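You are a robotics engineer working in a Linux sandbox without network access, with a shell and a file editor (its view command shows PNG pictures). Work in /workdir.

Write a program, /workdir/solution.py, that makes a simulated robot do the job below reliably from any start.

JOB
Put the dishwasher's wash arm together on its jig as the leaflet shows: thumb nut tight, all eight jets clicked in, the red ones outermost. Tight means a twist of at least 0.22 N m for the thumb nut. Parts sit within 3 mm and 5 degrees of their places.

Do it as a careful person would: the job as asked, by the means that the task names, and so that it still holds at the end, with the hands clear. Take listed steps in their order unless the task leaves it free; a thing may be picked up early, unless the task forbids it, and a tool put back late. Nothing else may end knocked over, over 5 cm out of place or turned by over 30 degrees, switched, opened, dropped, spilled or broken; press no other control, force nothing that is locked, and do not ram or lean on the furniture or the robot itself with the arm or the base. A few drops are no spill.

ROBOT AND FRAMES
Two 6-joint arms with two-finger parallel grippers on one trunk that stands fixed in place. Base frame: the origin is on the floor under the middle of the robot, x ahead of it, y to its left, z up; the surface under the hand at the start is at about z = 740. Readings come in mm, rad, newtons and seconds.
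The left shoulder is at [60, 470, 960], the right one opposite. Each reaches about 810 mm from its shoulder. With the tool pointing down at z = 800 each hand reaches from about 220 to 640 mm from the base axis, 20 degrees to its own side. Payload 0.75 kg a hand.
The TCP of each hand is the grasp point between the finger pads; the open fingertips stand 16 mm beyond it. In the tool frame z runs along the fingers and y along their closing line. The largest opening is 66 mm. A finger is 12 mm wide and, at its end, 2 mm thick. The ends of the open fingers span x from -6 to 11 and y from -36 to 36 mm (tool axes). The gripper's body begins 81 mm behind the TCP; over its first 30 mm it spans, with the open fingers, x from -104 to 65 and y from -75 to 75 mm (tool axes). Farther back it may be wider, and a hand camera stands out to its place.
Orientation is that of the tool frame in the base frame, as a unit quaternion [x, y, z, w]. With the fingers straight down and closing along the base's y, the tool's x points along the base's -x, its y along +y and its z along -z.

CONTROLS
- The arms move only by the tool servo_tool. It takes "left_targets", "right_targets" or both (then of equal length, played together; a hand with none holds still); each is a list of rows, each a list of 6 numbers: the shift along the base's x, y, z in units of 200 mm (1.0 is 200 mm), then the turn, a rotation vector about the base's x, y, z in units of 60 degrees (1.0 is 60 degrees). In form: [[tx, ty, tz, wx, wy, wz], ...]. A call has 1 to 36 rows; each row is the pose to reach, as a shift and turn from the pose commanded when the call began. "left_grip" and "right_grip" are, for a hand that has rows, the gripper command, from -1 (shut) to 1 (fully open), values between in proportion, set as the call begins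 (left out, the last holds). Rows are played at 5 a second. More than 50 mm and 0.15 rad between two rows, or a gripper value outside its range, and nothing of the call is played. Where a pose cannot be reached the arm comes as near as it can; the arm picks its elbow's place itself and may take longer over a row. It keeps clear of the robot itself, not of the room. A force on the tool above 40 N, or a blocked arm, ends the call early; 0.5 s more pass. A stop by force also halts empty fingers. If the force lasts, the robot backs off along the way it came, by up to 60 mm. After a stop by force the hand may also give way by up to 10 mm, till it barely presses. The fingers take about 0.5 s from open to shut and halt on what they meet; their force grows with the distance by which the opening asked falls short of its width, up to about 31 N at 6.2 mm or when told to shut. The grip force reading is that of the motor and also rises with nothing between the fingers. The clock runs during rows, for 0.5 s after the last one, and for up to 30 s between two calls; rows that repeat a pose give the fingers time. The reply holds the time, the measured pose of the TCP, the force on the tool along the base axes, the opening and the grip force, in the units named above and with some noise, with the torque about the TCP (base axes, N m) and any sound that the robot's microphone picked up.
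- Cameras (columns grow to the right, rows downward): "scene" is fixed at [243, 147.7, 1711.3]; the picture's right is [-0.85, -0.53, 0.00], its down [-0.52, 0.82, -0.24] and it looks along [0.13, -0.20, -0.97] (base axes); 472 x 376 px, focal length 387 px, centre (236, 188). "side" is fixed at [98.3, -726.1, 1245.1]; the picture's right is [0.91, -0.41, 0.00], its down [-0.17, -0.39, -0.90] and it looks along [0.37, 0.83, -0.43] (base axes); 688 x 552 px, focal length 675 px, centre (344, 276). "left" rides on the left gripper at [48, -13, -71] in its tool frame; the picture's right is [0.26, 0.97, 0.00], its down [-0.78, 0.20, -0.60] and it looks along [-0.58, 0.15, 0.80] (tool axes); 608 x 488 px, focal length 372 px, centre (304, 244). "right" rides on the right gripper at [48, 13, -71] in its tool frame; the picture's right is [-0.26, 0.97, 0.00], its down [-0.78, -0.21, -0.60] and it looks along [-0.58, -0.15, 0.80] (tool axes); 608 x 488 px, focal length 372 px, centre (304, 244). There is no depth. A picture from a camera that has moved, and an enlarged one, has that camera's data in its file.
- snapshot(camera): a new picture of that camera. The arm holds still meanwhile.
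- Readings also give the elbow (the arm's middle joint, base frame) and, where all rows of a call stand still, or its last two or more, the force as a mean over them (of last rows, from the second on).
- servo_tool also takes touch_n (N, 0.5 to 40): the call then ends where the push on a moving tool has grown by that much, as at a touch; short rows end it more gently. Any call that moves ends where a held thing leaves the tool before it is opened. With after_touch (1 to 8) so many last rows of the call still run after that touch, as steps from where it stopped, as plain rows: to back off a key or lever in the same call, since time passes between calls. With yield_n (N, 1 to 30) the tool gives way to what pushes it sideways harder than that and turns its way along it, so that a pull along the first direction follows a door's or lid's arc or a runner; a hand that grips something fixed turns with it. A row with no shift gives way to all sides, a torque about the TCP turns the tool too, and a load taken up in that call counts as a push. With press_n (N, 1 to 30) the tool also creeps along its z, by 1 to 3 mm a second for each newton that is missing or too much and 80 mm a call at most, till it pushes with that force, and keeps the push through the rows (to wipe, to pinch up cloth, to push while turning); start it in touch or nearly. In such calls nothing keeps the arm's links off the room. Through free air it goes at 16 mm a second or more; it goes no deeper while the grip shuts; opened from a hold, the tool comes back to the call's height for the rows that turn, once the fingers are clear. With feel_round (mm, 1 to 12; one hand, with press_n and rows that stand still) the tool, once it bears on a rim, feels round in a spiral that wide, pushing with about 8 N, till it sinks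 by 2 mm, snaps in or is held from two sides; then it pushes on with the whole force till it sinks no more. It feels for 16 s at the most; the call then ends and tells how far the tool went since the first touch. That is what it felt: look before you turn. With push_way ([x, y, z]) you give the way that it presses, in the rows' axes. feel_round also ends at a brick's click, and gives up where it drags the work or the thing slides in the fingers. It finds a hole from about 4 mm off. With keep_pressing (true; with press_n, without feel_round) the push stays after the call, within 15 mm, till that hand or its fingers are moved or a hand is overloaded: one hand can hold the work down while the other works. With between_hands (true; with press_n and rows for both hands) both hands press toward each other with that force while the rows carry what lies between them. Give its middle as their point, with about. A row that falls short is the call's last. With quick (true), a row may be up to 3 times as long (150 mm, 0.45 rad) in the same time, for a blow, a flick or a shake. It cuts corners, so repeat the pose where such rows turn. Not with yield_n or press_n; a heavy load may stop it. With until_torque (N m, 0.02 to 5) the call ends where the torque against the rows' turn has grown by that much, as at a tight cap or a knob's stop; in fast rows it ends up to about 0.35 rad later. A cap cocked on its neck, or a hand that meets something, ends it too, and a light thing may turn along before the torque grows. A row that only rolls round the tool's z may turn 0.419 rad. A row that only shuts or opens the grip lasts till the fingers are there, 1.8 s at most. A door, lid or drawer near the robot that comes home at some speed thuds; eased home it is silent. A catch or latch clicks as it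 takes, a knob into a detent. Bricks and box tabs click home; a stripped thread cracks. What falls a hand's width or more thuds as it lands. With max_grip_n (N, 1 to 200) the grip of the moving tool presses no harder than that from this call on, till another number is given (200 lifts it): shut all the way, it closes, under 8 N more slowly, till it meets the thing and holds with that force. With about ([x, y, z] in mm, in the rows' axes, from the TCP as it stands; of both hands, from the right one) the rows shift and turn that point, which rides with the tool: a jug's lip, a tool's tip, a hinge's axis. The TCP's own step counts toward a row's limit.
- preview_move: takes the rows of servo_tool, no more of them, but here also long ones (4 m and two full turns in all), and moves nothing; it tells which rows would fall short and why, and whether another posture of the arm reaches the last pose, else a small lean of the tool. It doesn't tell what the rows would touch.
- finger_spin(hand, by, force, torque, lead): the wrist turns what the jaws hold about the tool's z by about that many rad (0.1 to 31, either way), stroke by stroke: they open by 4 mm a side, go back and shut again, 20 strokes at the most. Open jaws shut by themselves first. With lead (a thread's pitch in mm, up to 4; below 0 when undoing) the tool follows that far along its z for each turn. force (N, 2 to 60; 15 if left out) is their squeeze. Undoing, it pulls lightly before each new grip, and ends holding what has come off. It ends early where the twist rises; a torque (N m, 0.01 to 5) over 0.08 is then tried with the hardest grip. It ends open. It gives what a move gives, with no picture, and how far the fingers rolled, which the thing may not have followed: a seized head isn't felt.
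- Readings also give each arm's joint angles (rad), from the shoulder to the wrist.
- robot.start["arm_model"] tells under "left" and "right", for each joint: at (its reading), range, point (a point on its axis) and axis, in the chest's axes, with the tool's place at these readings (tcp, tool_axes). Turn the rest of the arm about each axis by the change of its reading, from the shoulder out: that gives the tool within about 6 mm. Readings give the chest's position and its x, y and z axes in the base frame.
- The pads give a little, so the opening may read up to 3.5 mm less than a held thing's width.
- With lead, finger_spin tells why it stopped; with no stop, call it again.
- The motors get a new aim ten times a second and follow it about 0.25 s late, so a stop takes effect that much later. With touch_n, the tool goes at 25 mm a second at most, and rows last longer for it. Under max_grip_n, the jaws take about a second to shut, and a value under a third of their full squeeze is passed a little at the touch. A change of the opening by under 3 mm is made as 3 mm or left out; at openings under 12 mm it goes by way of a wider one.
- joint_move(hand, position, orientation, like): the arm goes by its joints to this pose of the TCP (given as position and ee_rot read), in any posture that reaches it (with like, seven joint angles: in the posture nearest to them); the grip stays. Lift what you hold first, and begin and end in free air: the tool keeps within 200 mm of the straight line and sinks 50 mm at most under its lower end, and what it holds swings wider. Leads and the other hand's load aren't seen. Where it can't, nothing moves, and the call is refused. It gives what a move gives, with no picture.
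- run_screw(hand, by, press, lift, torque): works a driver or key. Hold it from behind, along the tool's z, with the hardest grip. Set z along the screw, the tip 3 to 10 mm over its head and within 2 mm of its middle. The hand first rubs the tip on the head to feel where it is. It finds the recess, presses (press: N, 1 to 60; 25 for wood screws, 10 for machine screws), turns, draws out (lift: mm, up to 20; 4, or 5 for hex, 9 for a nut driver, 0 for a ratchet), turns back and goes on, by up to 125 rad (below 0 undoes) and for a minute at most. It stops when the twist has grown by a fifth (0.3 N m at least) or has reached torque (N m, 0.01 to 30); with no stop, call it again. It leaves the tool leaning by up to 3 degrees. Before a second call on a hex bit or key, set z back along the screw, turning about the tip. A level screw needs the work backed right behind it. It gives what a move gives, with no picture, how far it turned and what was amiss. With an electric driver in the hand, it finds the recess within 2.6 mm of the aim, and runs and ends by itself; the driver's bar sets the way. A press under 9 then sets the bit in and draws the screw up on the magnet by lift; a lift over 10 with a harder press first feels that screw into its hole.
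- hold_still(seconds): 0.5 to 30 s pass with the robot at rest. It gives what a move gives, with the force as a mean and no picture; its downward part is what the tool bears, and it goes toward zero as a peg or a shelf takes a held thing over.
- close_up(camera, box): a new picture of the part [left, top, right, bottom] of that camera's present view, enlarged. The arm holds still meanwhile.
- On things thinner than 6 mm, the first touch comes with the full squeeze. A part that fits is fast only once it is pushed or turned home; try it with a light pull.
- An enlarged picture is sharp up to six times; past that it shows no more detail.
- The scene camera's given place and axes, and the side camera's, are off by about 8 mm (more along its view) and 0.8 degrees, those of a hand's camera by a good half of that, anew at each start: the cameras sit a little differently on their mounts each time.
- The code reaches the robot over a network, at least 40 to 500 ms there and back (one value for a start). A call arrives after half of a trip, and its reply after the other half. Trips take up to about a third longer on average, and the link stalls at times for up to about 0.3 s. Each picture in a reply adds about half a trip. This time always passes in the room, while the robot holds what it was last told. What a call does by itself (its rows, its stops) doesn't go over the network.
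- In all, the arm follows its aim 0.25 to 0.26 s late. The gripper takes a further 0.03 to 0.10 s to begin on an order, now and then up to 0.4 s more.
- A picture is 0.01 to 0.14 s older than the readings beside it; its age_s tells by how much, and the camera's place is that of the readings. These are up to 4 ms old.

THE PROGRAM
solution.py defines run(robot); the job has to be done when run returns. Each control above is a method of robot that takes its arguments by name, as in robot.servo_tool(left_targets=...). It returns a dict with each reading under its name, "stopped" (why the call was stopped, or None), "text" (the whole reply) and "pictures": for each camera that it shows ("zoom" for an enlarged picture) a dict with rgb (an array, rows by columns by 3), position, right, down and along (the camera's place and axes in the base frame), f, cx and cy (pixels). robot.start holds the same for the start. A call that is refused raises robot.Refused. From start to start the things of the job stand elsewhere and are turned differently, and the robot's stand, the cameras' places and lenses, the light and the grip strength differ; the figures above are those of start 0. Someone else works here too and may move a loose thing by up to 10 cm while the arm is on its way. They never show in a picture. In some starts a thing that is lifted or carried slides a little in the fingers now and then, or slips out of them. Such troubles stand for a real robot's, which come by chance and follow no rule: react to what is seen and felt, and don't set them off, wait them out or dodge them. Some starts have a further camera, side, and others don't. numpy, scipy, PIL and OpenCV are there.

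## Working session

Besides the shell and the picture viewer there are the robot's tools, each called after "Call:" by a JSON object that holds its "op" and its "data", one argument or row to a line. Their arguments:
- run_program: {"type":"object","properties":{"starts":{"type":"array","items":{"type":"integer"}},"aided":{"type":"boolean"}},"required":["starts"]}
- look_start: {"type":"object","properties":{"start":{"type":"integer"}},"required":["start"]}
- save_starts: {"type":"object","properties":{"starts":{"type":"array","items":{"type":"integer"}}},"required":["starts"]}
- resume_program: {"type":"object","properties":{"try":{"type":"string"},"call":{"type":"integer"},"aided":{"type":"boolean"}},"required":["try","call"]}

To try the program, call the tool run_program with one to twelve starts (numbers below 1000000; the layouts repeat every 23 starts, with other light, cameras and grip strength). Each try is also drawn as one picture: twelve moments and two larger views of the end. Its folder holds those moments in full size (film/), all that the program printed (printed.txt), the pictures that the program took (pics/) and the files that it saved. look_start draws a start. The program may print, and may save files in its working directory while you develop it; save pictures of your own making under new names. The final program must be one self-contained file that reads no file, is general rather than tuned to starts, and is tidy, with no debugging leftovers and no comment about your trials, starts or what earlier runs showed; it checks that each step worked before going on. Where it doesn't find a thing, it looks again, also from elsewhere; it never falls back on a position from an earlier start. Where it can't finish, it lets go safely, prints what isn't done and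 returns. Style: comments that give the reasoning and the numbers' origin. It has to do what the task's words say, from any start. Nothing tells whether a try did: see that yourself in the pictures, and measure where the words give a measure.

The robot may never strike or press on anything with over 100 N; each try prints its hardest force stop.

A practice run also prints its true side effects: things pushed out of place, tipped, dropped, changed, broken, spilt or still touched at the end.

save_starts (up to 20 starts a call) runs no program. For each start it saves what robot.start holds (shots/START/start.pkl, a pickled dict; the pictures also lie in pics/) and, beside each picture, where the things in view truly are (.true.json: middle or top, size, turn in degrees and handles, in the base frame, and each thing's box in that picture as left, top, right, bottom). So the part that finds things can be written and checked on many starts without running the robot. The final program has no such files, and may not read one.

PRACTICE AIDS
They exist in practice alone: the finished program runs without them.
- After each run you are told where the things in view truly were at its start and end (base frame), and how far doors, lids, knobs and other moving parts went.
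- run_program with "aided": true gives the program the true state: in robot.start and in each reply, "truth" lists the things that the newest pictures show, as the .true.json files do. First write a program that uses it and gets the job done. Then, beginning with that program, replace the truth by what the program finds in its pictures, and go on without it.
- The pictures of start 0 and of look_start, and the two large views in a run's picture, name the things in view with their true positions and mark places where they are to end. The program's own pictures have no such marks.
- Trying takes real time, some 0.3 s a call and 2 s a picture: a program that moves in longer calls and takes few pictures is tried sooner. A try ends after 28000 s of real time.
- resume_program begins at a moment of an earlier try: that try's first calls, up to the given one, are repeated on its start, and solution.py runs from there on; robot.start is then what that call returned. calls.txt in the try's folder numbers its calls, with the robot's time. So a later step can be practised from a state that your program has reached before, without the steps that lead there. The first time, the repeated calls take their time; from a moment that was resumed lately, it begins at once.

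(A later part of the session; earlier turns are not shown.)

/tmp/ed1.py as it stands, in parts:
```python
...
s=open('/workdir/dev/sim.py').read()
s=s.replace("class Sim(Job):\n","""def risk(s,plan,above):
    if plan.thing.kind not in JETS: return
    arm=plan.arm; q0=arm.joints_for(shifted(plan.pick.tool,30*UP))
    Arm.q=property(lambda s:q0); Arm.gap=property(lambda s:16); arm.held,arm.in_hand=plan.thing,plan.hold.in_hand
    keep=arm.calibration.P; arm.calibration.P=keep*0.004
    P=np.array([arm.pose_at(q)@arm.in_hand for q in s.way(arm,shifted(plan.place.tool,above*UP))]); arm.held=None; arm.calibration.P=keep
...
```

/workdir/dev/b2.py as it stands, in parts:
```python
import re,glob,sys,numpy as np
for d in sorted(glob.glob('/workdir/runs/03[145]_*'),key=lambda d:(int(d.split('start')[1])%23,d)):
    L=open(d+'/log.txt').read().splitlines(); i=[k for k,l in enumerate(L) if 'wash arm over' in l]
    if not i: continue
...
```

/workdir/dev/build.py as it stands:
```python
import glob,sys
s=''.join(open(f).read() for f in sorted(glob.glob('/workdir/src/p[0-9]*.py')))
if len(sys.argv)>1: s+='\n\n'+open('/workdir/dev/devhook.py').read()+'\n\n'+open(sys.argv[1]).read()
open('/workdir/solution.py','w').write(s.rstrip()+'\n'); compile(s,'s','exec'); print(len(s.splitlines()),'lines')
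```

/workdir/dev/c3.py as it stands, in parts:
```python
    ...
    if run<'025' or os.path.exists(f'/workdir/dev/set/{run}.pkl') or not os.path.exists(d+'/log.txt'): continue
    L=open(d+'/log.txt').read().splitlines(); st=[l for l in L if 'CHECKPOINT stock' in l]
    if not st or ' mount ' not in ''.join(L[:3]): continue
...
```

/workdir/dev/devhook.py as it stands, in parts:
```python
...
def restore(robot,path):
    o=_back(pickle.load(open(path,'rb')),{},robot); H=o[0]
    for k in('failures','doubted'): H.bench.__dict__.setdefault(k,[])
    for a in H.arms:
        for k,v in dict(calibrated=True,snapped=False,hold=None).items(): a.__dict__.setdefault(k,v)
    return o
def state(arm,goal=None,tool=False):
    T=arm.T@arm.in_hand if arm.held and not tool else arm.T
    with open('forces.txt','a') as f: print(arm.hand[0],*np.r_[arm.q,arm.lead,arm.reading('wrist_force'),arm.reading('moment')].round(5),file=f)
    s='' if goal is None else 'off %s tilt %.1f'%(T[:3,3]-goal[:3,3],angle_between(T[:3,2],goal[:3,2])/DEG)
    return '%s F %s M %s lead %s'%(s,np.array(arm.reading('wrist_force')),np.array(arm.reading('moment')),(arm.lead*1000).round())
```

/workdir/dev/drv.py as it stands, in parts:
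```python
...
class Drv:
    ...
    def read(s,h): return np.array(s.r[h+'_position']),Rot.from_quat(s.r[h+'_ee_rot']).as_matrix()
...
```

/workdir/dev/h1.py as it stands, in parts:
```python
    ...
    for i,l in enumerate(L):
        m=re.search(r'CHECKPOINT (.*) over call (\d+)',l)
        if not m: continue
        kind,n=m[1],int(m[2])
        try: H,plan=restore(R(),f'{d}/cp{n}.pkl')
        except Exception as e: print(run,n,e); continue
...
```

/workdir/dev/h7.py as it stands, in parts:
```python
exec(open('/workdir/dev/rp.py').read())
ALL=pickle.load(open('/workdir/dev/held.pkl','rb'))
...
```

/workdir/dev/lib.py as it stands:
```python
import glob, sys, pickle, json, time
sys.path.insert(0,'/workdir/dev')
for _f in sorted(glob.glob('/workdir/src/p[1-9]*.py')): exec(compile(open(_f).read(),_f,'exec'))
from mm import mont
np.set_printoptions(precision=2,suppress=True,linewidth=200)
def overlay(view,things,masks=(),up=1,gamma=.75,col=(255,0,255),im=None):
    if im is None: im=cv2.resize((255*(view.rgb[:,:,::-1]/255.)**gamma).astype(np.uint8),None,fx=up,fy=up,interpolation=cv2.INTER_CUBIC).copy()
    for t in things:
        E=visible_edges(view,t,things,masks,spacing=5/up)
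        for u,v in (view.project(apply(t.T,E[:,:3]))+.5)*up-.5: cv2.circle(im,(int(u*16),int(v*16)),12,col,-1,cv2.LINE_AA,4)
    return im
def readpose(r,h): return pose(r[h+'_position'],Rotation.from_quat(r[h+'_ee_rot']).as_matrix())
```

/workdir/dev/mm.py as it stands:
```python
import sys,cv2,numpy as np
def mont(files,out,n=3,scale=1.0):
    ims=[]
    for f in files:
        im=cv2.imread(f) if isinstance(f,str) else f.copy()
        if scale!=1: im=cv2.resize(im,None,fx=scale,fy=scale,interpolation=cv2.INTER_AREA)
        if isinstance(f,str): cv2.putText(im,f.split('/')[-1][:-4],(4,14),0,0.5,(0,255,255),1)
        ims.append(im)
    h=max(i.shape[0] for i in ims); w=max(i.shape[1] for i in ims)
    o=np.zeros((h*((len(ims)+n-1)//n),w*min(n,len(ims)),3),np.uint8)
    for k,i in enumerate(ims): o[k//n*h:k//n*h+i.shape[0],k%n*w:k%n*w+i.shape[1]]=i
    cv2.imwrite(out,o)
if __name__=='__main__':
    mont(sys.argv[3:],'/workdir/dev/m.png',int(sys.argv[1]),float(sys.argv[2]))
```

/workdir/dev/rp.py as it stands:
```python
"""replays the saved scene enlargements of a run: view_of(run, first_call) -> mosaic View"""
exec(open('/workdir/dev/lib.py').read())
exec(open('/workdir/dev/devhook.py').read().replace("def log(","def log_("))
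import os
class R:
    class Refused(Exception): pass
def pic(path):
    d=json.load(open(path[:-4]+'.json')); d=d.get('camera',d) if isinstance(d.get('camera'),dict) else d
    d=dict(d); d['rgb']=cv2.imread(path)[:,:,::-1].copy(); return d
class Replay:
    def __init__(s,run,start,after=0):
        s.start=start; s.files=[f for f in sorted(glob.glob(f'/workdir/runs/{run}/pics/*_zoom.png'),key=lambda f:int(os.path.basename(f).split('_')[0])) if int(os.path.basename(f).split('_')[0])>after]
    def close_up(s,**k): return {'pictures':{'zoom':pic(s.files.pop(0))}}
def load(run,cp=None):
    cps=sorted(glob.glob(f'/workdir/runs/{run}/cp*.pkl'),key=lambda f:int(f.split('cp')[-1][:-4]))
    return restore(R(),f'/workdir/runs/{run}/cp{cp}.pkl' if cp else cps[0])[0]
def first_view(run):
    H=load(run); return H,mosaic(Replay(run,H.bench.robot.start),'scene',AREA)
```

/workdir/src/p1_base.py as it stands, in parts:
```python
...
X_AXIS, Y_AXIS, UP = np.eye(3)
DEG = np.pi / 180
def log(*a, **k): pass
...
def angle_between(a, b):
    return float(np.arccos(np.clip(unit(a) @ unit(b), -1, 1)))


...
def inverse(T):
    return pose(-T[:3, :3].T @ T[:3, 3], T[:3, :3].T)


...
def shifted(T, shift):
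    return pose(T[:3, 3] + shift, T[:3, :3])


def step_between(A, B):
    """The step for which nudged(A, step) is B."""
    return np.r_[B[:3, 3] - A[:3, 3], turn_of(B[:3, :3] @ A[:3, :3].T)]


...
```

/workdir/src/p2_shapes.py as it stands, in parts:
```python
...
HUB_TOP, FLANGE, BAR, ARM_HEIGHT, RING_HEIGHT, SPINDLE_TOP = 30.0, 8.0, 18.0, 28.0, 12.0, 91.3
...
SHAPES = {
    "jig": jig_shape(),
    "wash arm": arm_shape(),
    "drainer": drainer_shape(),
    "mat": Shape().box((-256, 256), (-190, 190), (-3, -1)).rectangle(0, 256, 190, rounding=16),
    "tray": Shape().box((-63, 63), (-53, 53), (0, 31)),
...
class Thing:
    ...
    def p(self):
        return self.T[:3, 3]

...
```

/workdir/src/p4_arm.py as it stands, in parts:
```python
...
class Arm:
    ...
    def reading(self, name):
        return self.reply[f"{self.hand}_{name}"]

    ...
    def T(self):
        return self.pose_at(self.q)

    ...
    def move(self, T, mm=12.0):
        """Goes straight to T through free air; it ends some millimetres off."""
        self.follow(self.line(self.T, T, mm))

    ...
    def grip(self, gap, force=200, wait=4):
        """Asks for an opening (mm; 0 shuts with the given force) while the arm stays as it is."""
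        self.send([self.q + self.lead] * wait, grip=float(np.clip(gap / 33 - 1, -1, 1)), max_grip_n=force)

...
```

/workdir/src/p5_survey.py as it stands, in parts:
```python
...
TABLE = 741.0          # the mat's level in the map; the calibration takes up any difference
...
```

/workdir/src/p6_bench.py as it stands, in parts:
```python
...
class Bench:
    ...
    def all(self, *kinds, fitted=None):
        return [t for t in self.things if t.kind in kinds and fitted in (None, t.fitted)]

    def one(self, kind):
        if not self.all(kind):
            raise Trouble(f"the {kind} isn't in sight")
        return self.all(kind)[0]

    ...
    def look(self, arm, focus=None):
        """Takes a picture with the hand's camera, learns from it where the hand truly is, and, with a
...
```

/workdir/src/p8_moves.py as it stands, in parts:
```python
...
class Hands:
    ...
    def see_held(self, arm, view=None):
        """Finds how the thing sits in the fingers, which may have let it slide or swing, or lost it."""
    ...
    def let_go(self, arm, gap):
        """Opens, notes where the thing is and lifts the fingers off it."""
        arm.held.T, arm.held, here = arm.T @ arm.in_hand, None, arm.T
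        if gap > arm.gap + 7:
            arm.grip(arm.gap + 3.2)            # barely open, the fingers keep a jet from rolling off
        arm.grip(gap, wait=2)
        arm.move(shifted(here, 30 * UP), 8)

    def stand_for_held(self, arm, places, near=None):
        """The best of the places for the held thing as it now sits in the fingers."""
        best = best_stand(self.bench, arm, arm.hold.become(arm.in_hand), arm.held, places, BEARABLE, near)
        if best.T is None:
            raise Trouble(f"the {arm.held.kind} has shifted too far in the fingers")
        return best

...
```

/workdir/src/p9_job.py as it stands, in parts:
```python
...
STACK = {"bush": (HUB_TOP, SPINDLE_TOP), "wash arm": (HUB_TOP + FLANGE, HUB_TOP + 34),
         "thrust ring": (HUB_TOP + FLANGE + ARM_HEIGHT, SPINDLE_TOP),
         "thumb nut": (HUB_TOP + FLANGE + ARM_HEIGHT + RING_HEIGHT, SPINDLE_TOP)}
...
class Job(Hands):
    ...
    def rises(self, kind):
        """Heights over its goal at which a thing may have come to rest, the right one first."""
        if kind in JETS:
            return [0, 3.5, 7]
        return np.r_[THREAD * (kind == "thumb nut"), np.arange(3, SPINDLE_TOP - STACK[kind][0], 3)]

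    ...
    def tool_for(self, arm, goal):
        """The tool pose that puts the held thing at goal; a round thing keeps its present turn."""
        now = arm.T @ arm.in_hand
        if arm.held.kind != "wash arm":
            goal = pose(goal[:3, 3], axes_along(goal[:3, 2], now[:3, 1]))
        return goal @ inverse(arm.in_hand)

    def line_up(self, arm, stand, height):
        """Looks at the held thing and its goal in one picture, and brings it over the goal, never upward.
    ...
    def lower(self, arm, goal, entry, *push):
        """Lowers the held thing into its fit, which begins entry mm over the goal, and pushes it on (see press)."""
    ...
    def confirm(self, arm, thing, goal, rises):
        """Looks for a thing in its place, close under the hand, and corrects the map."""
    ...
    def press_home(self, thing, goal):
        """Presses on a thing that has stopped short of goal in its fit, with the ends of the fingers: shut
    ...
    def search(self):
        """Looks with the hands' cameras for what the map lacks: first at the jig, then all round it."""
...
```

```bash
cd /workdir; cat > dev/b3.py <<'E'
exec(open('/workdir/dev/rp.py').read())
import re
for d in sorted(glob.glob('/workdir/runs/03[145]_*'),key=lambda d:(int(d.split('start')[1])%23,d)):
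    L=open(d+'/log.txt').read().splitlines(); i=[k for k,l in enumerate(L) if 'wash arm over' in l]
    if not i: continue
    i=i[-1]; n=int(re.search(r'call (\d+)',L[i])[1]); H,plan=restore(R(),f'{d}/cp{n}.pkl'); s=[]; Ms=[]
    for l in L[i:]:
        m=re.search(r'(lower \d+ |press )\s*off \[(.*?)\] tilt (\S+) F \[(.*?)\] M \[(.*?)\]',l)
        if m:
            o=np.array(m[2].split(),float); F=np.array(m[4].split(),float)
            if 8<o[2]<23: s.append(F[2])
        if 'eased' in l: break
    y=inverse(plan.hold.in_hand)[:3,1]; T=plan.place.tool; bar=plan.place.T
    ip=[l for l in L[i:] if 'in place wash' in l]
    st=int(d.split('start')[1]); print('L%d'%(st%23),d[-11:].replace('_start','_').lstrip('s/'),plan.arm.hand[0],'F %2d'%max(s),'closing vs bar %3d'%(np.degrees(np.arctan2(y[1],y[0]))%180),'lean %d'%(angle_between(T[:3,2],-UP)/DEG),'cam','down' if T[2,0]<0 else 'up','bar x',bar[:3,0].round(),'held',step_between(plan.hold.in_hand,plan.arm.in_hand).round(3)*[1,1,1,57,57,57])
E
python dev/b3.py
```

```text
L0 031_23 r F  0 closing vs bar  74 lean 25 cam up bar x [ 0. -1.  0.] held [ 1.41 -0.04  0.48  0.4   1.37  0.34]
L0 034_46 r F -1 closing vs bar  74 lean 25 cam up bar x [-0. -1.  0.] held [ 1.63 -0.16 -0.23  0.63  0.63  0.34]
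L0 035_46 r F  0 closing vs bar  74 lean 25 cam up bar x [-0. -1.  0.] held [ 0.7  -0.26  0.76  0.63  0.51  0.23]
L0 035_69 r F  0 closing vs bar  74 lean 25 cam up bar x [ 0. -1.  0.] held [-1.39 -0.41  0.75  0.8   0.11  0.57]
L1 031_24 l F 17 closing vs bar  90 lean 5 cam down bar x [ 0. -1.  0.] held [-0.04 -0.33  1.26 -0.23 -0.46  0.17]
L1 034_47 l F 14 closing vs bar  90 lean 5 cam up bar x [ 0. -1.  0.] held [ 0.73 -0.14 -0.44 -0.23  0.23 -0.06]
L1 035_70 l F 14 closing vs bar  90 lean 5 cam up bar x [ 0. -1.  0.] held [ 0.58 -0.26  0.25  0.23  0.29 -0.17]
L2 031_25 l F 14 closing vs bar 105 lean 25 cam up bar x [-0. -1.  0.] held [ 0.2   0.2   0.04 -0.51  1.08 -0.57]
L2 034_25 l F  9 closing vs bar 105 lean 30 cam up bar x [-0. -1.  0.] held [ 0.58 -0.04  0.33 -0.    0.46 -0.11]
L2 034_48 l F 15 closing vs bar 105 lean 25 cam up bar x [ 0. -1.  0.] held [-0.11  0.44  0.91 -1.25  0.57 -0.8 ]
L2 035_25 l F  9 closing vs bar 105 lean 25 cam up bar x [-0. -1.  0.] held [-0.84  0.39  1.8  -0.91  0.4  -0.34]
L2 035_71 l F 16 closing vs bar 105 lean 25 cam up bar x [ 0. -1.  0.] held [ 0.81  0.39 -0.21 -0.91  0.29 -0.51]
L3 031_26 l F  0 closing vs bar 150 lean 35 cam down bar x [-0. -1.  0.] held [-0.76 -0.26 -0.33  0.46 -0.51  0.29]
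L3 034_49 l F  0 closing vs bar 150 lean 35 cam down bar x [ 0. -1.  0.] held [-1.06 -0.45  0.32  0.63 -1.43 -0.17]
L3 035_72 l F 16 closing vs bar 150 lean 35 cam down bar x [ 0. -1.  0.] held [-1.4  -0.14  0.19 -0.17 -1.71 -0.23]
L4 031_27 l F 15 closing vs bar 105 lean 25 cam up bar x [-0. -1.  0.] held [ 0.67 -0.14  0.19  0.    1.03 -0.46]
L4 034_50 l F 15 closing vs bar 105 lean 25 cam up bar x [ 0. -1.  0.] held [-0.36  0.4   0.84 -1.03 -0.17 -0.51]
L4 035_73 l F 14 closing vs bar 105 lean 25 cam up bar x [ 0. -1.  0.] held [ 0.4   0.2   0.1  -0.46  0.17 -0.29]
L5 031_28 l F -1 closing vs bar  90 lean 10 cam up bar x [ 0. -1.  0.] held [-0.72  0.24  0.06 -1.37  0.34 -0.63]
L5 034_51 l F 14 closing vs bar  90 lean 10 cam up bar x [ 0. -1.  0.] held [ 0.04  0.02  0.04 -0.74  0.11 -0.06]
L6 031_29 l F 24 closing vs bar 165 lean 25 cam up bar x [ 0. -1.  0.] held [ 1.55  0.16  0.26 -0.4   1.88 -0.34]
L6 034_29 l F 16 closing vs bar 165 lean 25 cam up bar x [ 0. -1.  0.] held [ 1.25  0.01 -0.18 -0.17  1.03 -0.06]
L6 034_52 l F 16 closing vs bar 165 lean 25 cam up bar x [-0. -1.  0.] held [ 0.32 -0.21  1.34 -0.11  1.14  0.06]
L6 035_52 l F 15 closing vs bar 165 lean 25 cam up bar x [-0. -1.  0.] held [ 0.18  0.04  0.41 -0.34  0.23  0.06]
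L7 031_30 l F 12 closing vs bar 105 lean 25 cam down bar x [ 0. -1.  0.] held [-0.73 -0.34 -0.17  0.29 -0.11 -0.17]
L7 034_30 l F 12 closing vs bar 105 lean 25 cam down bar x [ 0. -1.  0.] held [-0.03 -0.1   1.31 -0.34 -0.46 -0.17]
L7 034_53 l F 15 closing vs bar 105 lean 20 cam up bar x [ 0. -1.  0.] held [ 0.1   0.46  1.89 -1.65  0.63 -0.74]
L8 031_31 r F  8 closing vs bar  60 lean 40 cam up bar x [ 0. -1.  0.] held [-0.41 -0.15 -0.63  0.4   0.29  0.34]
L8 034_54 r F  0 closing vs bar  15 lean 40 cam down bar x [ 0. -1.  0.] held [-0.43  0.3   0.44 -0.17 -0.97  0.34]
L8 035_54 r F  0 closing vs bar  15 lean 40 cam down bar x [ 0. -1.  0.] held [-1.15  0.23 -0.4  -0.17 -0.4   0.23]
L9 031_32 l F 18 closing vs bar 135 lean 35 cam down bar x [ 0. -1.  0.] held [-0.83 -0.23  0.09 -0.06 -0.8  -0.06]
L9 035_55 l F 14 closing vs bar 135 lean 35 cam down bar x [ 0. -1.  0.] held [ 0.05 -0.09  0.94 -0.29 -0.74 -0.  ]
L10 031_33 r F  0 closing vs bar  30 lean 35 cam down bar x [ 0. -1.  0.] held [ 0.1   0.48  0.47 -0.74 -0.68 -0.  ]
L10 035_56 r F  0 closing vs bar  30 lean 35 cam down bar x [ 0. -1.  0.] held [-0.97  0.42  0.26 -0.63 -0.85  0.17]
L11 031_34 r F  0 closing vs bar  29 lean 30 cam up bar x [-0. -1.  0.] held [ 0.39  0.42  1.6  -0.34  1.31 -0.34]
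L11 035_57 r F -1 closing vs bar  15 lean 35 cam up bar x [ 0. -1.  0.] held [-0.25  0.18  0.63 -0.17  1.43  0.06]
```

```bash
cd /workdir; cat > dev/b4.py <<'E'
exec(open('/workdir/dev/rp.py').read())
import re
for d in sorted(glob.glob('/workdir/runs/03[45]_*'),key=lambda d:(int(d.split('start')[1])%23,d)):
    L=open(d+'/log.txt').read().splitlines(); i=[k for k,l in enumerate(L) if 'wash arm over' in l]
    if not i: continue
    i=i[-1]; n=int(re.search(r'call (\d+)',L[i])[1]); H,plan=restore(R(),f'{d}/cp{n}.pkl')
    j=[l for l in L[i+1:] if 'CHECKPOINT' in l][0]
    if 'stuck' not in j: continue
    H2=restore(R(),f"{d}/cp{re.search(r'call (\d+)',j)[1]}.pkl")[0]; bar=H2.bench.one('wash arm'); T=plan.place.tool
    tl=np.cross(UP,bar.axis)/DEG
    M=[np.array(m[1].split()+m[2].split(),float) for l in L[i:L.index(j)] for m in [re.search(r'(?:lower|press).* F \[(.*?)\] M \[(.*?)\]',l)] if m]
    st=int(d.split('start')[1]); print('L%d'%(st%23),d[-11:].replace('_start','_').lstrip('s/'),'rise %.0f'%(bar.p[2]-TABLE-38),'tilt base',tl.round(1)[:2],'tool',(T[:3,:3].T@tl).round(1),'tool z',T[:3,2].round(1),'dM',(np.mean(M[-3:],0)-np.mean(M[:4],0)).round(2))
E
python dev/b4.py; cat shots/0/*scene*.true.json 2>/dev/null | head -c 700; ls shots/0 shots/0/pics | head -20
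```

```text
L1 034_47 rise 18 tilt base [-1.5 -0.3] tool [0.3 1.5 0. ] tool z [ 0.  -0.1 -1. ] dM [ 0.3  -0.47 13.67 -0.16 -0.11 -0.01]
L2 034_25 rise 6 tilt base [-1.8 -0.5] tool [0.1 1.9 0. ] tool z [ 0.1 -0.5 -0.9] dM [ 1.67 -3.33 13.78 -0.32 -0.14  0.04]
L2 034_48 rise 14 tilt base [-1.4 -2.4] tool [1.8 2.  0.8] tool z [ 0.1 -0.4 -0.9] dM [ 1.82 -2.71 14.93 -0.28 -0.13  0.06]
L2 035_25 rise 5 tilt base [-2.9 -2.9] tool [1.9 3.5 0.9] tool z [ 0.1 -0.4 -0.9] dM [ 5.15 -6.01 13.84 -0.21 -0.06  0.01]
L2 035_71 rise 17 tilt base [-1.6 -2.2] tool [1.5 2.1 0.7] tool z [ 0.1 -0.4 -0.9] dM [ 2.07 -2.79 16.19 -0.32 -0.19  0.04]
L3 035_72 rise 17 tilt base [-2.7 -6.3] tool [-0.7 -6.8  0.5] tool z [ 0.5 -0.3 -0.8] dM [-2.9   1.84 15.66 -0.13 -0.17 -0.06]
L4 034_50 rise 18 tilt base [ 1.6 -0.1] tool [ 0.4 -1.5  0.2] tool z [ 0.1 -0.4 -0.9] dM [ 1.48 -1.09 11.4  -0.07  0.02 -0.01]
L4 035_73 rise 17 tilt base [ 0.1 -1.9] tool [1.7 0.4 0.8] tool z [ 0.1 -0.4 -0.9] dM [ 0.66 -0.43 13.44 -0.24 -0.11  0.04]
L5 034_51 rise 12 tilt base [-1.3 -0.6] tool [0.6 1.3 0.1] tool z [ 0.  -0.2 -1. ] dM [ 3.66 -2.82 13.84 -0.18 -0.04 -0.04]
L6 034_29 rise 19 tilt base [-0.4 -2. ] tool [0.1 2.  0.1] tool z [ 0.4 -0.1 -0.9] dM [ 3.18 -2.52 14.65 -0.05 -0.23 -0.02]
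L6 034_52 rise 17 tilt base [-0.6 -2.3] tool [0.  2.4 0. ] tool z [ 0.4 -0.1 -0.9] dM [ 2.08 -1.32 16.   -0.11 -0.26 -0.04]
L6 035_52 rise 16 tilt base [-0.1 -2. ] tool [0.4 2.  0.2] tool z [ 0.4 -0.1 -0.9] dM [ 1.41 -1.19 14.66  0.02 -0.21 -0.  ]
L7 034_30 rise 7 tilt base [-1.4 -1. ] tool [-0.5 -1.6  0.3] tool z [ 0.1 -0.4 -0.9] dM [ 3.32 -2.08 15.78 -0.08 -0.19 -0.  ]
L7 034_53 rise 14 tilt base [-0.3 -2.2] tool [1.9 0.8 0.7] tool z [ 0.1 -0.3 -0.9] dM [ 0.68 -1.67 14.27 -0.29 -0.27  0.08]
L9 035_55 rise 14 tilt base [-2.6 -0.8] tool [ 1.  -2.4 -0.7] tool z [ 0.4 -0.4 -0.8] dM [ 1.68 -1.79 13.85 -0.23 -0.23 -0.01]
shots/0:
pics
start.pkl

shots/0/pics:
000_left.json
000_left.png
000_left.true.json
000_right.json
000_right.png
000_right.true.json
000_scene.json
000_scene.png
000_scene.true.json
000_side.json
000_side.png
000_side.true.json
```

```bash
cd /workdir; grep "wash arm over" runs/035*/log.txt | sed 's/runs.//; s/.log.txt.*call//'; cat >> dev/devhook.py <<'E'
def auto_restore(robot):
    """the checkpoint whose clock is that of the resumed moment"""
    import glob,re
    c=robot.start['clock']
    for f in sorted(glob.glob('/workdir/runs/0[3-9]*/log.txt'),reverse=True):
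        for m in re.finditer(r'CHECKPOINT .* call (\d+) clock (\S+)',open(f).read()):
            if abs(float(m[2])-c)<0.35:
                o=restore(robot,f[:-7]+'cp%s.pkl'%m[1])
                if all(np.abs(np.array(a.reading('position'))-robot.start[a.hand+'_position']).max()<3 for a in o[0].arms if not a.parked):
                    for t in o[0].bench.things:
                        if t.kind in SHAPES: t.shape=SHAPES[t.kind]
                    log('restored',f,m[1]); return o
    raise RuntimeError('no checkpoint at %s'%c)
E
cat > dev/e31.py <<'E'
def run(robot):
    H,plan=auto_restore(robot); arm=plan.arm; kind='wash arm'; level,rim=STACK[kind]
    stand=H.stand_for_held(plan.arm,[plan.place.T],plan.place.tool)
    stand=H.line_up(arm,stand,SPINDLE_TOP-level+8)
    arm.move(shifted(H.tool_for(arm,stand.T),(rim-level+14)*UP),6)
    stand=H.line_up(arm,stand,rim-level+8)
    arm.snapped=False
    H.lower(arm,stand.T,rim-level,6,2)
    H.see_held(arm,H.bench.look(arm)[0]); log('before',state(arm,stand.T))
    H.let_go(arm,stand.gap)
    H.confirm(arm,plan.thing,stand.T,H.rises(kind))
E
python dev/build.py dev/e31.py
```

```text
035_start25 258 clock 437.00
035_start46 155 clock 214.80
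035_start52 156 clock 243.50
035_start54 121 clock 218.90
035_start55 159 clock 279.80
035_start56 147 clock 217.00
035_start57 240 clock 350.80
035_start69 147 clock 196.80
035_start70 177 clock 289.10
035_start71 205 clock 297.60
035_start72 171 clock 275.30
035_start73 182 clock 268.00
2249 lines
```

Call:
{"op": "resume_program", "data": {
  "try": "035_start52",
  "call": 156
}}

```text
start 52: the program ran to its end; ended at 264 s after 21 calls; force stops 0; side effects: none; picture: runs/038_start52/film.png
truly, at the start (base frame, mm): bearing bush middle [396.0, 49.0, 758.0], turned 75.0 degrees; wash arm middle [624.0, 126.0, 755.0], turned -93.0 degrees; thrust ring middle [480.0, -146.0, 747.0], turned -51.0 degrees; thumb nut middle [516.0, -82.0, 750.0], turned 173.0 degrees; blue jet middle [482.0, 217.0, 750.0], turned -109.0 degrees; blue jet middle [307.0, 209.0, 748.0], turned 64.0 degrees; blue jet middle [424.0, -121.0, 750.0], turned -37.0 degrees; red jet middle [540.0, 130.0, 756.0], turned 71.0 degrees; blue jet middle [700.0, 185.0, 748.0], turned 138.0 degrees; blue jet middle [424.0, -21.0, 750.0], turned 112.0 degrees; blue jet middle [465.0, 247.0, 750.0], turned -63.0 degrees; red jet middle [368.0, -50.0, 750.0], turned 78.0 degrees; jet drainer middle [394.0, 177.0, 749.0], turned -90.0 degrees
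truly, at the end (base frame, mm): bearing bush middle [520.0, 90.0, 788.0], turned 89.0 degrees; wash arm middle [521.0, 89.0, 816.0], turned -90.0 degrees; thrust ring middle [480.0, -146.0, 747.0], turned -51.0 degrees; thumb nut middle [516.0, -82.0, 750.0], turned 173.0 degrees; blue jet middle [482.0, 217.0, 750.0], turned -109.0 degrees; blue jet middle [307.0, 209.0, 748.0], turned 64.0 degrees; blue jet middle [424.0, -121.0, 750.0], turned -37.0 degrees; red jet middle [492.0, 308.0, 750.0], turned 150.0 degrees; blue jet middle [700.0, 185.0, 748.0], turned 138.0 degrees; blue jet middle [424.0, -21.0, 750.0], turned 112.0 degrees; blue jet middle [465.0, 247.0, 750.0], turned -63.0 degrees; red jet middle [368.0, -50.0, 750.0], turned 78.0 degrees; jet drainer middle [394.0, 177.0, 749.0], turned -90.0 degrees; wash arm leaflet middle [845.0, 133.0, 873.0], turned -88.0 degrees; scrap tray middle [435.0, 450.0, 756.0], turned -90.0 degrees
```

Call:
{"op": "resume_program", "data": {
  "try": "035_start72",
  "call": 171
}}

```text
start 72: the program ran to its end; ended at 298 s after 23 calls; force stops 0; side effects: none; picture: runs/039_start72/film.png
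truly, at the start (base frame, mm): bearing bush middle [372.0, -122.0, 758.0], turned -64.0 degrees; wash arm middle [625.0, 74.0, 755.0], turned -99.0 degrees; thrust ring middle [346.0, -9.0, 747.0], turned 160.0 degrees; thumb nut middle [428.0, 56.0, 750.0], turned 65.0 degrees; blue jet middle [328.0, 297.0, 750.0], turned 21.0 degrees; blue jet middle [533.0, 331.0, 750.0], turned -129.0 degrees; blue jet middle [318.0, -101.0, 750.0], turned -103.0 degrees; red jet middle [464.0, 118.0, 750.0], turned 165.0 degrees; blue jet middle [423.0, -32.0, 750.0], turned 174.0 degrees; blue jet middle [361.0, 70.0, 750.0], turned 88.0 degrees; blue jet middle [501.0, 242.0, 750.0], turned 87.0 degrees; red jet middle [330.0, 349.0, 749.0], turned 56.0 degrees; jet drainer middle [395.0, 210.0, 749.0], turned -90.0 degrees
truly, at the end (base frame, mm): bearing bush middle [520.0, 90.0, 788.0], turned -3.0 degrees; wash arm middle [521.0, 90.0, 816.0], turned -89.0 degrees; thrust ring middle [346.0, -9.0, 747.0], turned 160.0 degrees; thumb nut middle [428.0, 56.0, 750.0], turned 65.0 degrees; blue jet middle [328.0, 297.0, 750.0], turned 21.0 degrees; blue jet middle [533.0, 331.0, 750.0], turned -129.0 degrees; blue jet middle [318.0, -101.0, 750.0], turned -103.0 degrees; red jet middle [464.0, 118.0, 750.0], turned 165.0 degrees; blue jet middle [423.0, -32.0, 750.0], turned 174.0 degrees; blue jet middle [361.0, 70.0, 750.0], turned 88.0 degrees; blue jet middle [474.0, 306.0, 750.0], turned -29.0 degrees; red jet middle [330.0, 349.0, 749.0], turned 56.0 degrees; jet drainer middle [395.0, 210.0, 749.0], turned -90.0 degrees; wash arm leaflet middle [846.0, 63.0, 873.0], turned -88.0 degrees; scrap tray middle [435.0, 450.0, 756.0], turned -90.0 degrees
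```

```bash
cd /workdir; dev/L 038_start52 8 | cut -c1-125; dev/L 039_start72 8| cut -c1-125; python dev/mm.py 2 1 runs/038_start52/o/00{5,7}.jpg runs/039_start72/o/00{5,7}.jpg
```

```text
 175 #005 look left unsure 0.004 score 0.88 [0.24 -0.03 -0.17 -0.02 0.02 -0.05]
 175 #006 held wash arm [0.88] [0.15 -0.01 0.19 0.1 0.51 0.01]
 175 line up [0.66 0.16 -13.5 0.49 0.99 -0.32]
 176 lower 0 off [-0.06 -0.42 43.93] tilt 1.0 F [0.1 -1.3 -0.3] M [0.1 0.13 0.] lead [14. 19. 3. -18. -19. 13.]
 177 lower 0 off [-1.32 0.84 37.49] tilt 0.4 F [-1.6 1.9 -2.4] M [-0.01 -0.07 -0.05] lead [14. 16. 1. -17. -23. 11.]
 178 lower 0 off [-0.91 1.16 32.97] tilt 0.3 F [-0.9 0.1 -1.4] M [0.1 0.09 0.] lead [13. 16. 2. -11. -28. 4.]
 179 lower 0 off [-0.34 1.02 30.79] tilt 0.3 F [-0.6 2. -0.7] M [0.04 0.08 0.06] lead [9. 16. 2. -7. -30. -1.]
 180 lower 0 off [2.9 -0.46 31.1] tilt 1.2 F [0.1 -0.6 -1.1] M [0.07 0.11 0.02] lead [8. 18. 3. -16. -21. 9.]
 181 lower 0 off [0.77 -1.32 28.7] tilt 1.0 F [0. 0.1 -1.5] M [-0.05 -0.04 -0.05] lead [7. 18. -0. -10. -12. 8.]
 182 lower 0 off [-0.27 0.52 24.83] tilt 0.3 F [-0.4 1.7 -2.1] M [-0.08 -0.03 -0.04] lead [7. 16. -1. -9. -16. 4.]
 184 lower 0 off [-0.26 0.62 23.37] tilt 0.3 F [-1.3 2.1 -1.3] M [-0.08 0.01 0.02] lead [7. 17. -0. -10. -22. 3.]
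 185 press off [-0.42 0.72 22.86] tilt 0.3 F [-1. 1.9 1.7] M [0.01 0.11 0.01] lead [8. 22. -0. -12. -27. 1.]
 187 press off [0.41 -0.01 21.93] tilt 0.6 F [-3.1 4.7 4.8] M [0.21 0.16 0.05] lead [9. 30. 0. -16. -30. 5.]
 188 eased off [0.79 -0.13 21.72] tilt 0.7 F [-2.7 2.5 6.8] M [0.15 0.11 0.1] lead [11. 24. 1. -12. -22. 2.]
 189 #007 look left unsure 0.004 score 0.87 [-0.01 -0.49 -0.04 0.04 0.04 0.06]
 189 #008 held wash arm [0.94] [-0.4 -0.13 -0.09 0.36 -0.73 0.08]
 189 before off [0.79 -0.54 21.7] tilt 0.4 F [-2.7 2.5 6.8] M [0.15 0.11 0.1] lead [11. 24. 1. -12. -22. 2.]
 195 #009 in place wash arm 0.79 [0.52 -0.32 21.87] 0.32
 205 lower 0 off [1.03 2.36 46.59] tilt 0.8 F [0.3 -1.1 -1.] M [0.09 0.11 0.06] lead [1. 20. 12. -0. -24. -8.]
 206 lower 0 off [0.12 1.14 42.47] tilt 0.7 F [0.1 0.2 -0.1] M [0.07 0.09 0.01] lead [0. 22. 10. 5. -23. -15.]
 207 lower 0 off [-0.56 0.06 38.76] tilt 0.6 F [-0.2 -0.1 -1.5] M [0.06 0.06 0.] lead [1. 23. 9. 8. -24. -17.]
 208 lower 0 off [0.08 0.74 33.39] tilt 0.5 F [-0.3 0.4 -1.2] M [0.07 0.09 0.04] lead [1. 21. 8. 0. -24. -8.]
 209 lower 0 off [0.19 0.37 29.07] tilt 0.5 F [0. 0.3 -0.9] M [0.03 0.07 0.] lead [1. 20. 8. -4. -24. -3.]
 210 lower 0 off [-0.51 0.5 25.56] tilt 0.3 F [-0.8 0.8 -1.3] M [0.07 0.09 0.] lead [3. 18. 8. -9. -26. 1.]
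 211 lower 0 off [-0.51 0.41 25.47] tilt 0.3 F [-0.7 0.4 -0.7] M [0.09 0.05 0.04] lead [6. 20. 8. -13. -31. 2.]
 212 lower 0 off [-0.9 -0.74 25.23] tilt 0.4 F [-0.8 0. -0.7] M [0.09 0.07 0.01] lead [5. 21. 7. 4. -30. -15.]
 214 lower 0 off [0.6 -1.2 25.96] tilt 0.8 F [-0.9 0.2 -0.6] M [0.09 0.08 0.03] lead [5. 23. 7. 5. -24. -16.]
 215 lower 0 off [0.63 -1.34 25.77] tilt 0.8 F [-0.4 -0.3 0.2] M [0.12 0.12 0.04] lead [5. 24. 7. 7. -18. -19.]
 217 lower 0 off [1.11 0.08 24.32] tilt 0.7 F [-1.4 1.8 0.8] M [-0.12 0.01 0.02] lead [5. 22. 6. -8. -18. -0.]
 218 lower 0 off [0.82 0.09 24.15] tilt 0.6 F [-0.2 1.8 2.6] M [-0.04 -0.09 -0.01] lead [4. 26. 7. -2. -20. -12.]
 220 lower 0 off [0.92 0.1 24.06] tilt 0.6 F [-1.4 1.6 2.9] M [0.04 0.07 0.02] lead [0. 30. 7. 2. -21. -20.]
 221 lower 0 off [0.93 -0.25 23.73] tilt 0.7 F [-1.4 1.3 4.3] M [0.09 0.06 0.06] lead [1. 33. 6. -2. -20. -16.]
 222 press off [0.61 -0.09 22.5] tilt 0.8 F [-1.2 1.4 5.7] M [-0.01 0.02 -0.05] lead [2. 35. 3. -19. -7. 4.]
 224 eased off [0.47 -0.02 22.61] tilt 0.6 F [-0.9 1.3 2.3] M [0.06 0.09 -0.03] lead [2. 26. 5. -11. -17. 1.]
 225 #005 look left unsure 0.006 score 0.75 [-0.56 -0.25 0.06 0.04 -0.15 0.03]
 225 #006 held wash arm [0.88] [0.37 0.12 -0.29 -0.2 1.23 0.08]
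 225 before off [-0.06 -0.05 22.75] tilt 0.7 F [-0.9 1.3 2.3] M [0.06 0.09 -0.03] lead [2. 26. 5. -11. -17. 1.]
 229 #007 in place wash arm 0.94 [0.42 -0.4 22.12] 0.15
```

View /workdir/dev/m.png

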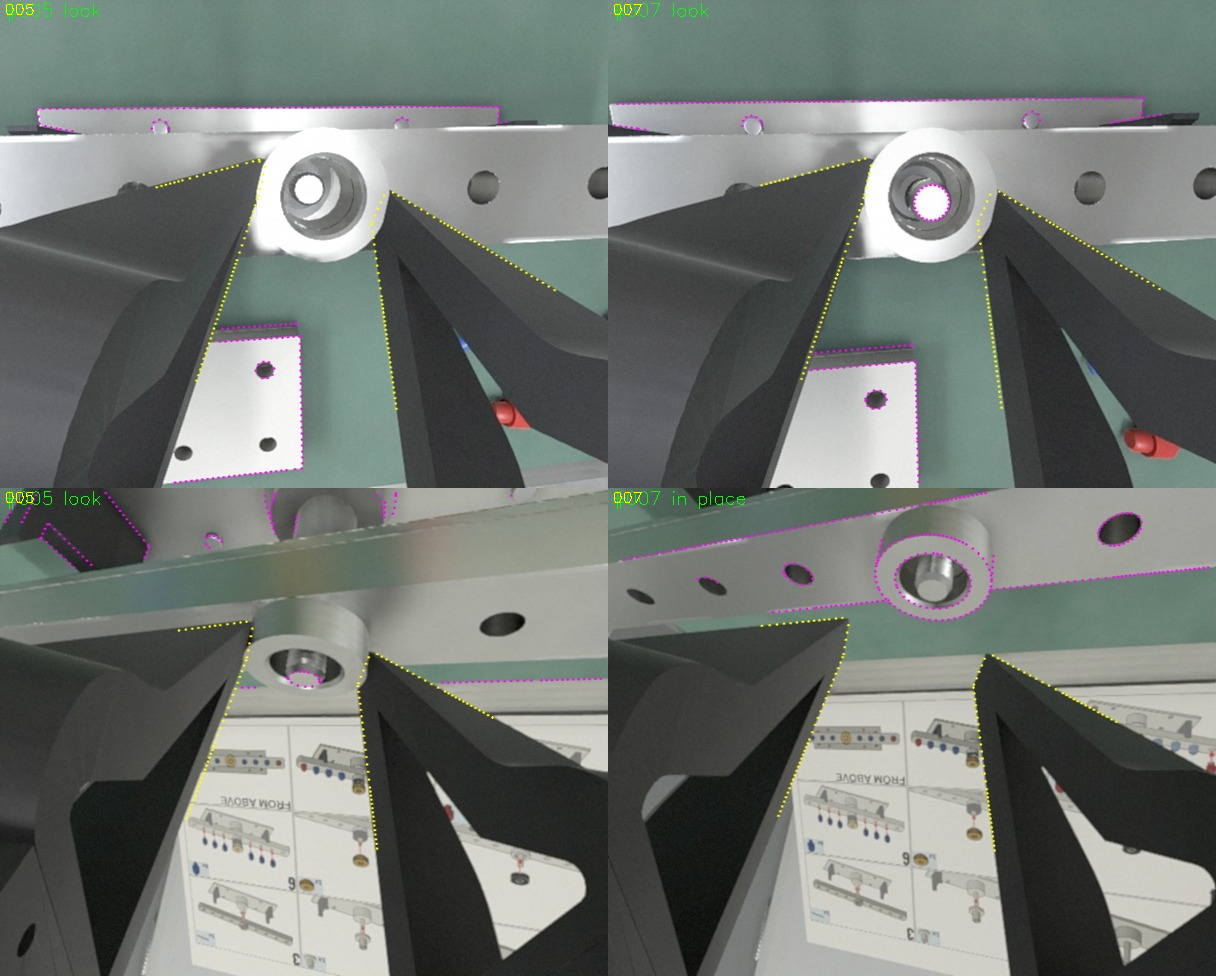

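```bash
cd /workdir
cat >> dev/e31.py <<'E'
    for k in range(3):
        try: H.press_home(plan.thing,stand.T); break
        except Rethink as e: log('RETHINK',e)
    arm.grip(40); H.confirm(arm,plan.thing,stand.T,H.rises(kind))
E
python dev/build.py dev/e31.py
```

```text
2253 lines
```

Call:
{"op": "resume_program", "data": {
  "try": "035_start52",
  "call": 156
}}

```text
start 52: the program ran to its end; ended at 329 s after 79 calls; force stops 0; side effects: none; picture: runs/040_start52/film.png
truly, at the start (base frame, mm): bearing bush middle [396.0, 49.0, 758.0], turned 75.0 degrees; wash arm middle [624.0, 126.0, 755.0], turned -93.0 degrees; thrust ring middle [480.0, -146.0, 747.0], turned -51.0 degrees; thumb nut middle [516.0, -82.0, 750.0], turned 173.0 degrees; blue jet middle [482.0, 217.0, 750.0], turned -109.0 degrees; blue jet middle [307.0, 209.0, 748.0], turned 64.0 degrees; blue jet middle [424.0, -121.0, 750.0], turned -37.0 degrees; red jet middle [540.0, 130.0, 756.0], turned 71.0 degrees; blue jet middle [700.0, 185.0, 748.0], turned 138.0 degrees; blue jet middle [424.0, -21.0, 750.0], turned 112.0 degrees; blue jet middle [465.0, 247.0, 750.0], turned -63.0 degrees; red jet middle [368.0, -50.0, 750.0], turned 78.0 degrees; jet drainer middle [394.0, 177.0, 749.0], turned -90.0 degrees
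truly, at the end (base frame, mm): bearing bush middle [520.0, 90.0, 788.0], turned 89.0 degrees; wash arm middle [519.0, 91.0, 794.0], turned -90.0 degrees; thrust ring middle [480.0, -146.0, 747.0], turned -51.0 degrees; thumb nut middle [516.0, -82.0, 750.0], turned 173.0 degrees; blue jet middle [482.0, 217.0, 750.0], turned -109.0 degrees; blue jet middle [307.0, 209.0, 748.0], turned 64.0 degrees; blue jet middle [424.0, -121.0, 750.0], turned -37.0 degrees; red jet middle [492.0, 308.0, 750.0], turned 150.0 degrees; blue jet middle [700.0, 185.0, 748.0], turned 138.0 degrees; blue jet middle [424.0, -21.0, 750.0], turned 112.0 degrees; blue jet middle [465.0, 247.0, 750.0], turned -63.0 degrees; red jet middle [368.0, -50.0, 750.0], turned 78.0 degrees; jet drainer middle [394.0, 177.0, 749.0], turned -90.0 degrees; wash arm leaflet middle [845.0, 133.0, 873.0], turned -88.0 degrees; scrap tray middle [435.0, 450.0, 756.0], turned -90.0 degrees
```

Call:
{"op": "resume_program", "data": {
  "try": "035_start72",
  "call": 171
}}

```text
start 72: the program ran to its end; ended at 334 s after 53 calls; force stops 0; side effects: none; picture: runs/041_start72/film.png
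truly, at the start (base frame, mm): bearing bush middle [372.0, -122.0, 758.0], turned -64.0 degrees; wash arm middle [625.0, 74.0, 755.0], turned -99.0 degrees; thrust ring middle [346.0, -9.0, 747.0], turned 160.0 degrees; thumb nut middle [428.0, 56.0, 750.0], turned 65.0 degrees; blue jet middle [328.0, 297.0, 750.0], turned 21.0 degrees; blue jet middle [533.0, 331.0, 750.0], turned -129.0 degrees; blue jet middle [318.0, -101.0, 750.0], turned -103.0 degrees; red jet middle [464.0, 118.0, 750.0], turned 165.0 degrees; blue jet middle [423.0, -32.0, 750.0], turned 174.0 degrees; blue jet middle [361.0, 70.0, 750.0], turned 88.0 degrees; blue jet middle [501.0, 242.0, 750.0], turned 87.0 degrees; red jet middle [330.0, 349.0, 749.0], turned 56.0 degrees; jet drainer middle [395.0, 210.0, 749.0], turned -90.0 degrees
truly, at the end (base frame, mm): bearing bush middle [520.0, 90.0, 788.0], turned -5.0 degrees; wash arm middle [519.0, 91.0, 794.0], turned -90.0 degrees; thrust ring middle [346.0, -9.0, 747.0], turned 160.0 degrees; thumb nut middle [428.0, 56.0, 750.0], turned 65.0 degrees; blue jet middle [328.0, 297.0, 750.0], turned 21.0 degrees; blue jet middle [533.0, 331.0, 750.0], turned -129.0 degrees; blue jet middle [318.0, -101.0, 750.0], turned -103.0 degrees; red jet middle [464.0, 118.0, 750.0], turned 165.0 degrees; blue jet middle [423.0, -32.0, 750.0], turned 174.0 degrees; blue jet middle [361.0, 70.0, 750.0], turned 88.0 degrees; blue jet middle [474.0, 306.0, 750.0], turned -29.0 degrees; red jet middle [330.0, 349.0, 749.0], turned 56.0 degrees; jet drainer middle [395.0, 210.0, 749.0], turned -90.0 degrees; wash arm leaflet middle [846.0, 63.0, 873.0], turned -88.0 degrees; scrap tray middle [435.0, 450.0, 756.0], turned -90.0 degrees
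```

```bash
cd /workdir; for r in 040 041; do dev/L $r | sed -n '/in place/,$p' | grep -v " r \[" | sed 's/lead.*//' | cut -c1-125; done
```

```text
 35 #009 in place wash arm 0.83 [0.42 0.11 22.34] 1.10
 46 #010 look left unsure 0.006 score 0.82 [-0.21 -0.03 -0.17 0.13 -0.03 -0.05]
 50 reach 7 [1.03 0.31 0.61 -0.06 -0.19 0.22]
 51 press off [-0.58 0.09 27.57] tilt 0.3 F [-4.2 4. 0.1] M [0.09 0.1 0.] 
 51 press off [1.82 -1.71 25.57] tilt 0.4 F [0.8 -0.6 0.9] M [0.05 0.11 -0.01] 
 52 press off [1.69 -2.89 20.01] tilt 1.0 F [3.3 -3.5 7.2] M [0.04 0.09 -0.05] 
 53 press off [1.46 -2.37 18.94] tilt 0.9 F [4.8 -3.5 12.8] M [-0.01 0. 0.02] 
 55 press off [1.29 1.57 15.48] tilt 0.4 F [5.2 -3.1 14.5] M [0.03 0.1 -0.03] 
 56 press off [1.11 2.55 14.79] tilt 0.3 F [3.3 -1.9 15.8] M [0. -0.06 0.05] 
 58 press off [1.11 2.58 14.61] tilt 0.4 F [3.7 -1.3 21.6] M [-0.08 -0.05 -0.07] 
 60 press off [1.07 2.61 14.53] tilt 0.4 F [-0.7 0.1 20.4] M [-0.07 -0.17 -0.03] 
 61 press off [1.1 2.6 14.4] tilt 0.3 F [-0.2 2.4 23.] M [-0.14 -0.25 0.05] 
 63 press off [1.12 2.49 14.21] tilt 0.3 F [3.2 -1.7 29.4] M [-0.08 -0.07 0.03] 
 64 press off [1.19 2.39 14.02] tilt 0.4 F [5.4 -2.3 30.2] M [-0.01 -0.01 -0.04] 
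 66 press off [1.14 2.26 13.68] tilt 0.4 F [4.1 -2.4 31.6] M [0. -0.02 -0.01] 
 67 press off [1.11 2.08 13.4] tilt 0.4 F [4.2 -1.5 33.8] M [-0.05 -0.12 -0.1] 
 69 eased off [1.65 0.78 9.03] tilt 0.5 F [-4.3 5.4 14.] M [0.01 -0.01 -0.01] 
 69 pressed 33.80 9.03
 70 RETHINK the wash arm doesn't go home
 73 #011 look left unsure 0.004 score 0.67 [0.07 -0.18 -0.04 -0.02 -0.05 -0.02]
 78 reach 7 [0.04 1.13 -0.11 0.19 0.01 -0.01]
 78 press off [0.02 -0.3 13.11] tilt 0.0 F [1.7 -1.9 1.6] M [0.06 0.08 0.01] 
 79 press off [0.78 -0.55 11.09] tilt 0.3 F [1.8 -1.9 1.5] M [0.05 0.08 -0.06] 
 80 press off [0.67 -0.45 9.29] tilt 0.3 F [-1.2 1. 5.6] M [0.09 0.14 0.01] 
 81 press off [0.64 -0.45 8.98] tilt 0.3 F [-1.6 0. 8.5] M [-0.05 -0.1 0.05] 
 82 press off [0.57 0.01 7.66] tilt 0.3 F [5.2 -2.9 15.6] M [0. 0.02 -0.05] 
 84 press off [0.58 0.12 7.47] tilt 0.2 F [1.6 -3. 17.6] M [-0.05 -0.09 -0.04] 
 86 press off [0.06 -0.25 6.09] tilt 0.3 F [5. -4.8 22.6] M [-0.05 -0.04 -0.04] 
 87 press off [0.04 -0.26 4.52] tilt 0.3 F [0.2 -1.9 19.4] M [-0.11 -0.22 0.07] 
 88 press off [0.22 -0.35 4.32] tilt 0.3 F [8.4 -6.8 20.9] M [0.17 -0.02 -0.09] 
 90 press off [-2.86 -0.41 -1.02] tilt 0.5 F [2.6 -3.8 32.] M [0. -0.13 -0.03] 
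 92 eased off [-3.07 -0.4 -0.22] tilt 0.4 F [-5.2 3.7 10.3] M [0.02 -0.16 0.04] 
 92 pressed 32.00 -0.22
 96 #012 in place wash arm 0.67 [-0.09 0.07 1.43] 0.53
 37 #007 in place wash arm 0.94 [-0.02 -0.46 21.96] 0.93
 44 #008 look left unsure 0.007 score 0.80 [-0.43 0.12 -0.63 0.14 -0.15 0.03]
 48 reach 4 [-0.33 -0.95 -0.2 -0.49 -0.2 -0.32]
 48 press off [0.6 0.27 29.59] tilt 0.2 F [5.9 -4.1 -0.4] M [0.07 0.11 0.01] 
 49 press off [0.51 -0.49 28.54] tilt 0.4 F [3.1 -3.2 0.5] M [0.06 0.05 0.] 
 49 press off [1.54 0.33 24.65] tilt 0.7 F [2.6 -1.6 1.3] M [0.07 0.04 0.02] 
 50 press off [0.88 -1.57 20.2] tilt 1.3 F [1.5 -1. 8.5] M [0.05 0.12 -0.01] 
 52 press off [0.81 -0.02 19.34] tilt 0.9 F [-1.9 2.5 7.3] M [-0.12 -0.15 -0.01] 
 53 press off [1.11 1.18 18.73] tilt 0.6 F [-0.2 0.1 14.5] M [-0.04 -0.08 0.06] 
 54 press off [0.92 5.13 15.14] tilt 0.6 F [-0.2 2.3 16.8] M [-0.06 -0.09 0.] 
 56 press off [0.9 5.24 15.14] tilt 0.6 F [-2. 3.6 19.7] M [-0.07 -0.13 0.12] 
 57 press off [0.85 4.64 14.24] tilt 0.5 F [5.5 -0.1 27.9] M [-0.02 0.01 0.] 
 58 press off [0.89 4.57 14.26] tilt 0.5 F [0.2 3.9 26.6] M [-0.04 -0.15 0.07] 
 59 press off [0.89 4.58 14.16] tilt 0.5 F [-1. 3.6 29.5] M [-0.03 -0.08 0.03] 
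 61 press off [0.91 4.55 14.05] tilt 0.6 F [-3.2 4.9 31.2] M [-0.2 -0.15 0.16] 
 62 press off [-1.73 3.55 0.29] tilt 1.4 F [5.4 -2.8 24.6] M [-0.1 -0.38 -0.03] 
 64 eased off [-1.34 3.45 0.18] tilt 1.6 F [-3.8 3.4 17.] M [-0.08 -0.3 0.01] 
 64 pressed 31.20 0.18
 67 #009 in place wash arm 0.72 [-0.28 0.68 0.49] 0.76
```

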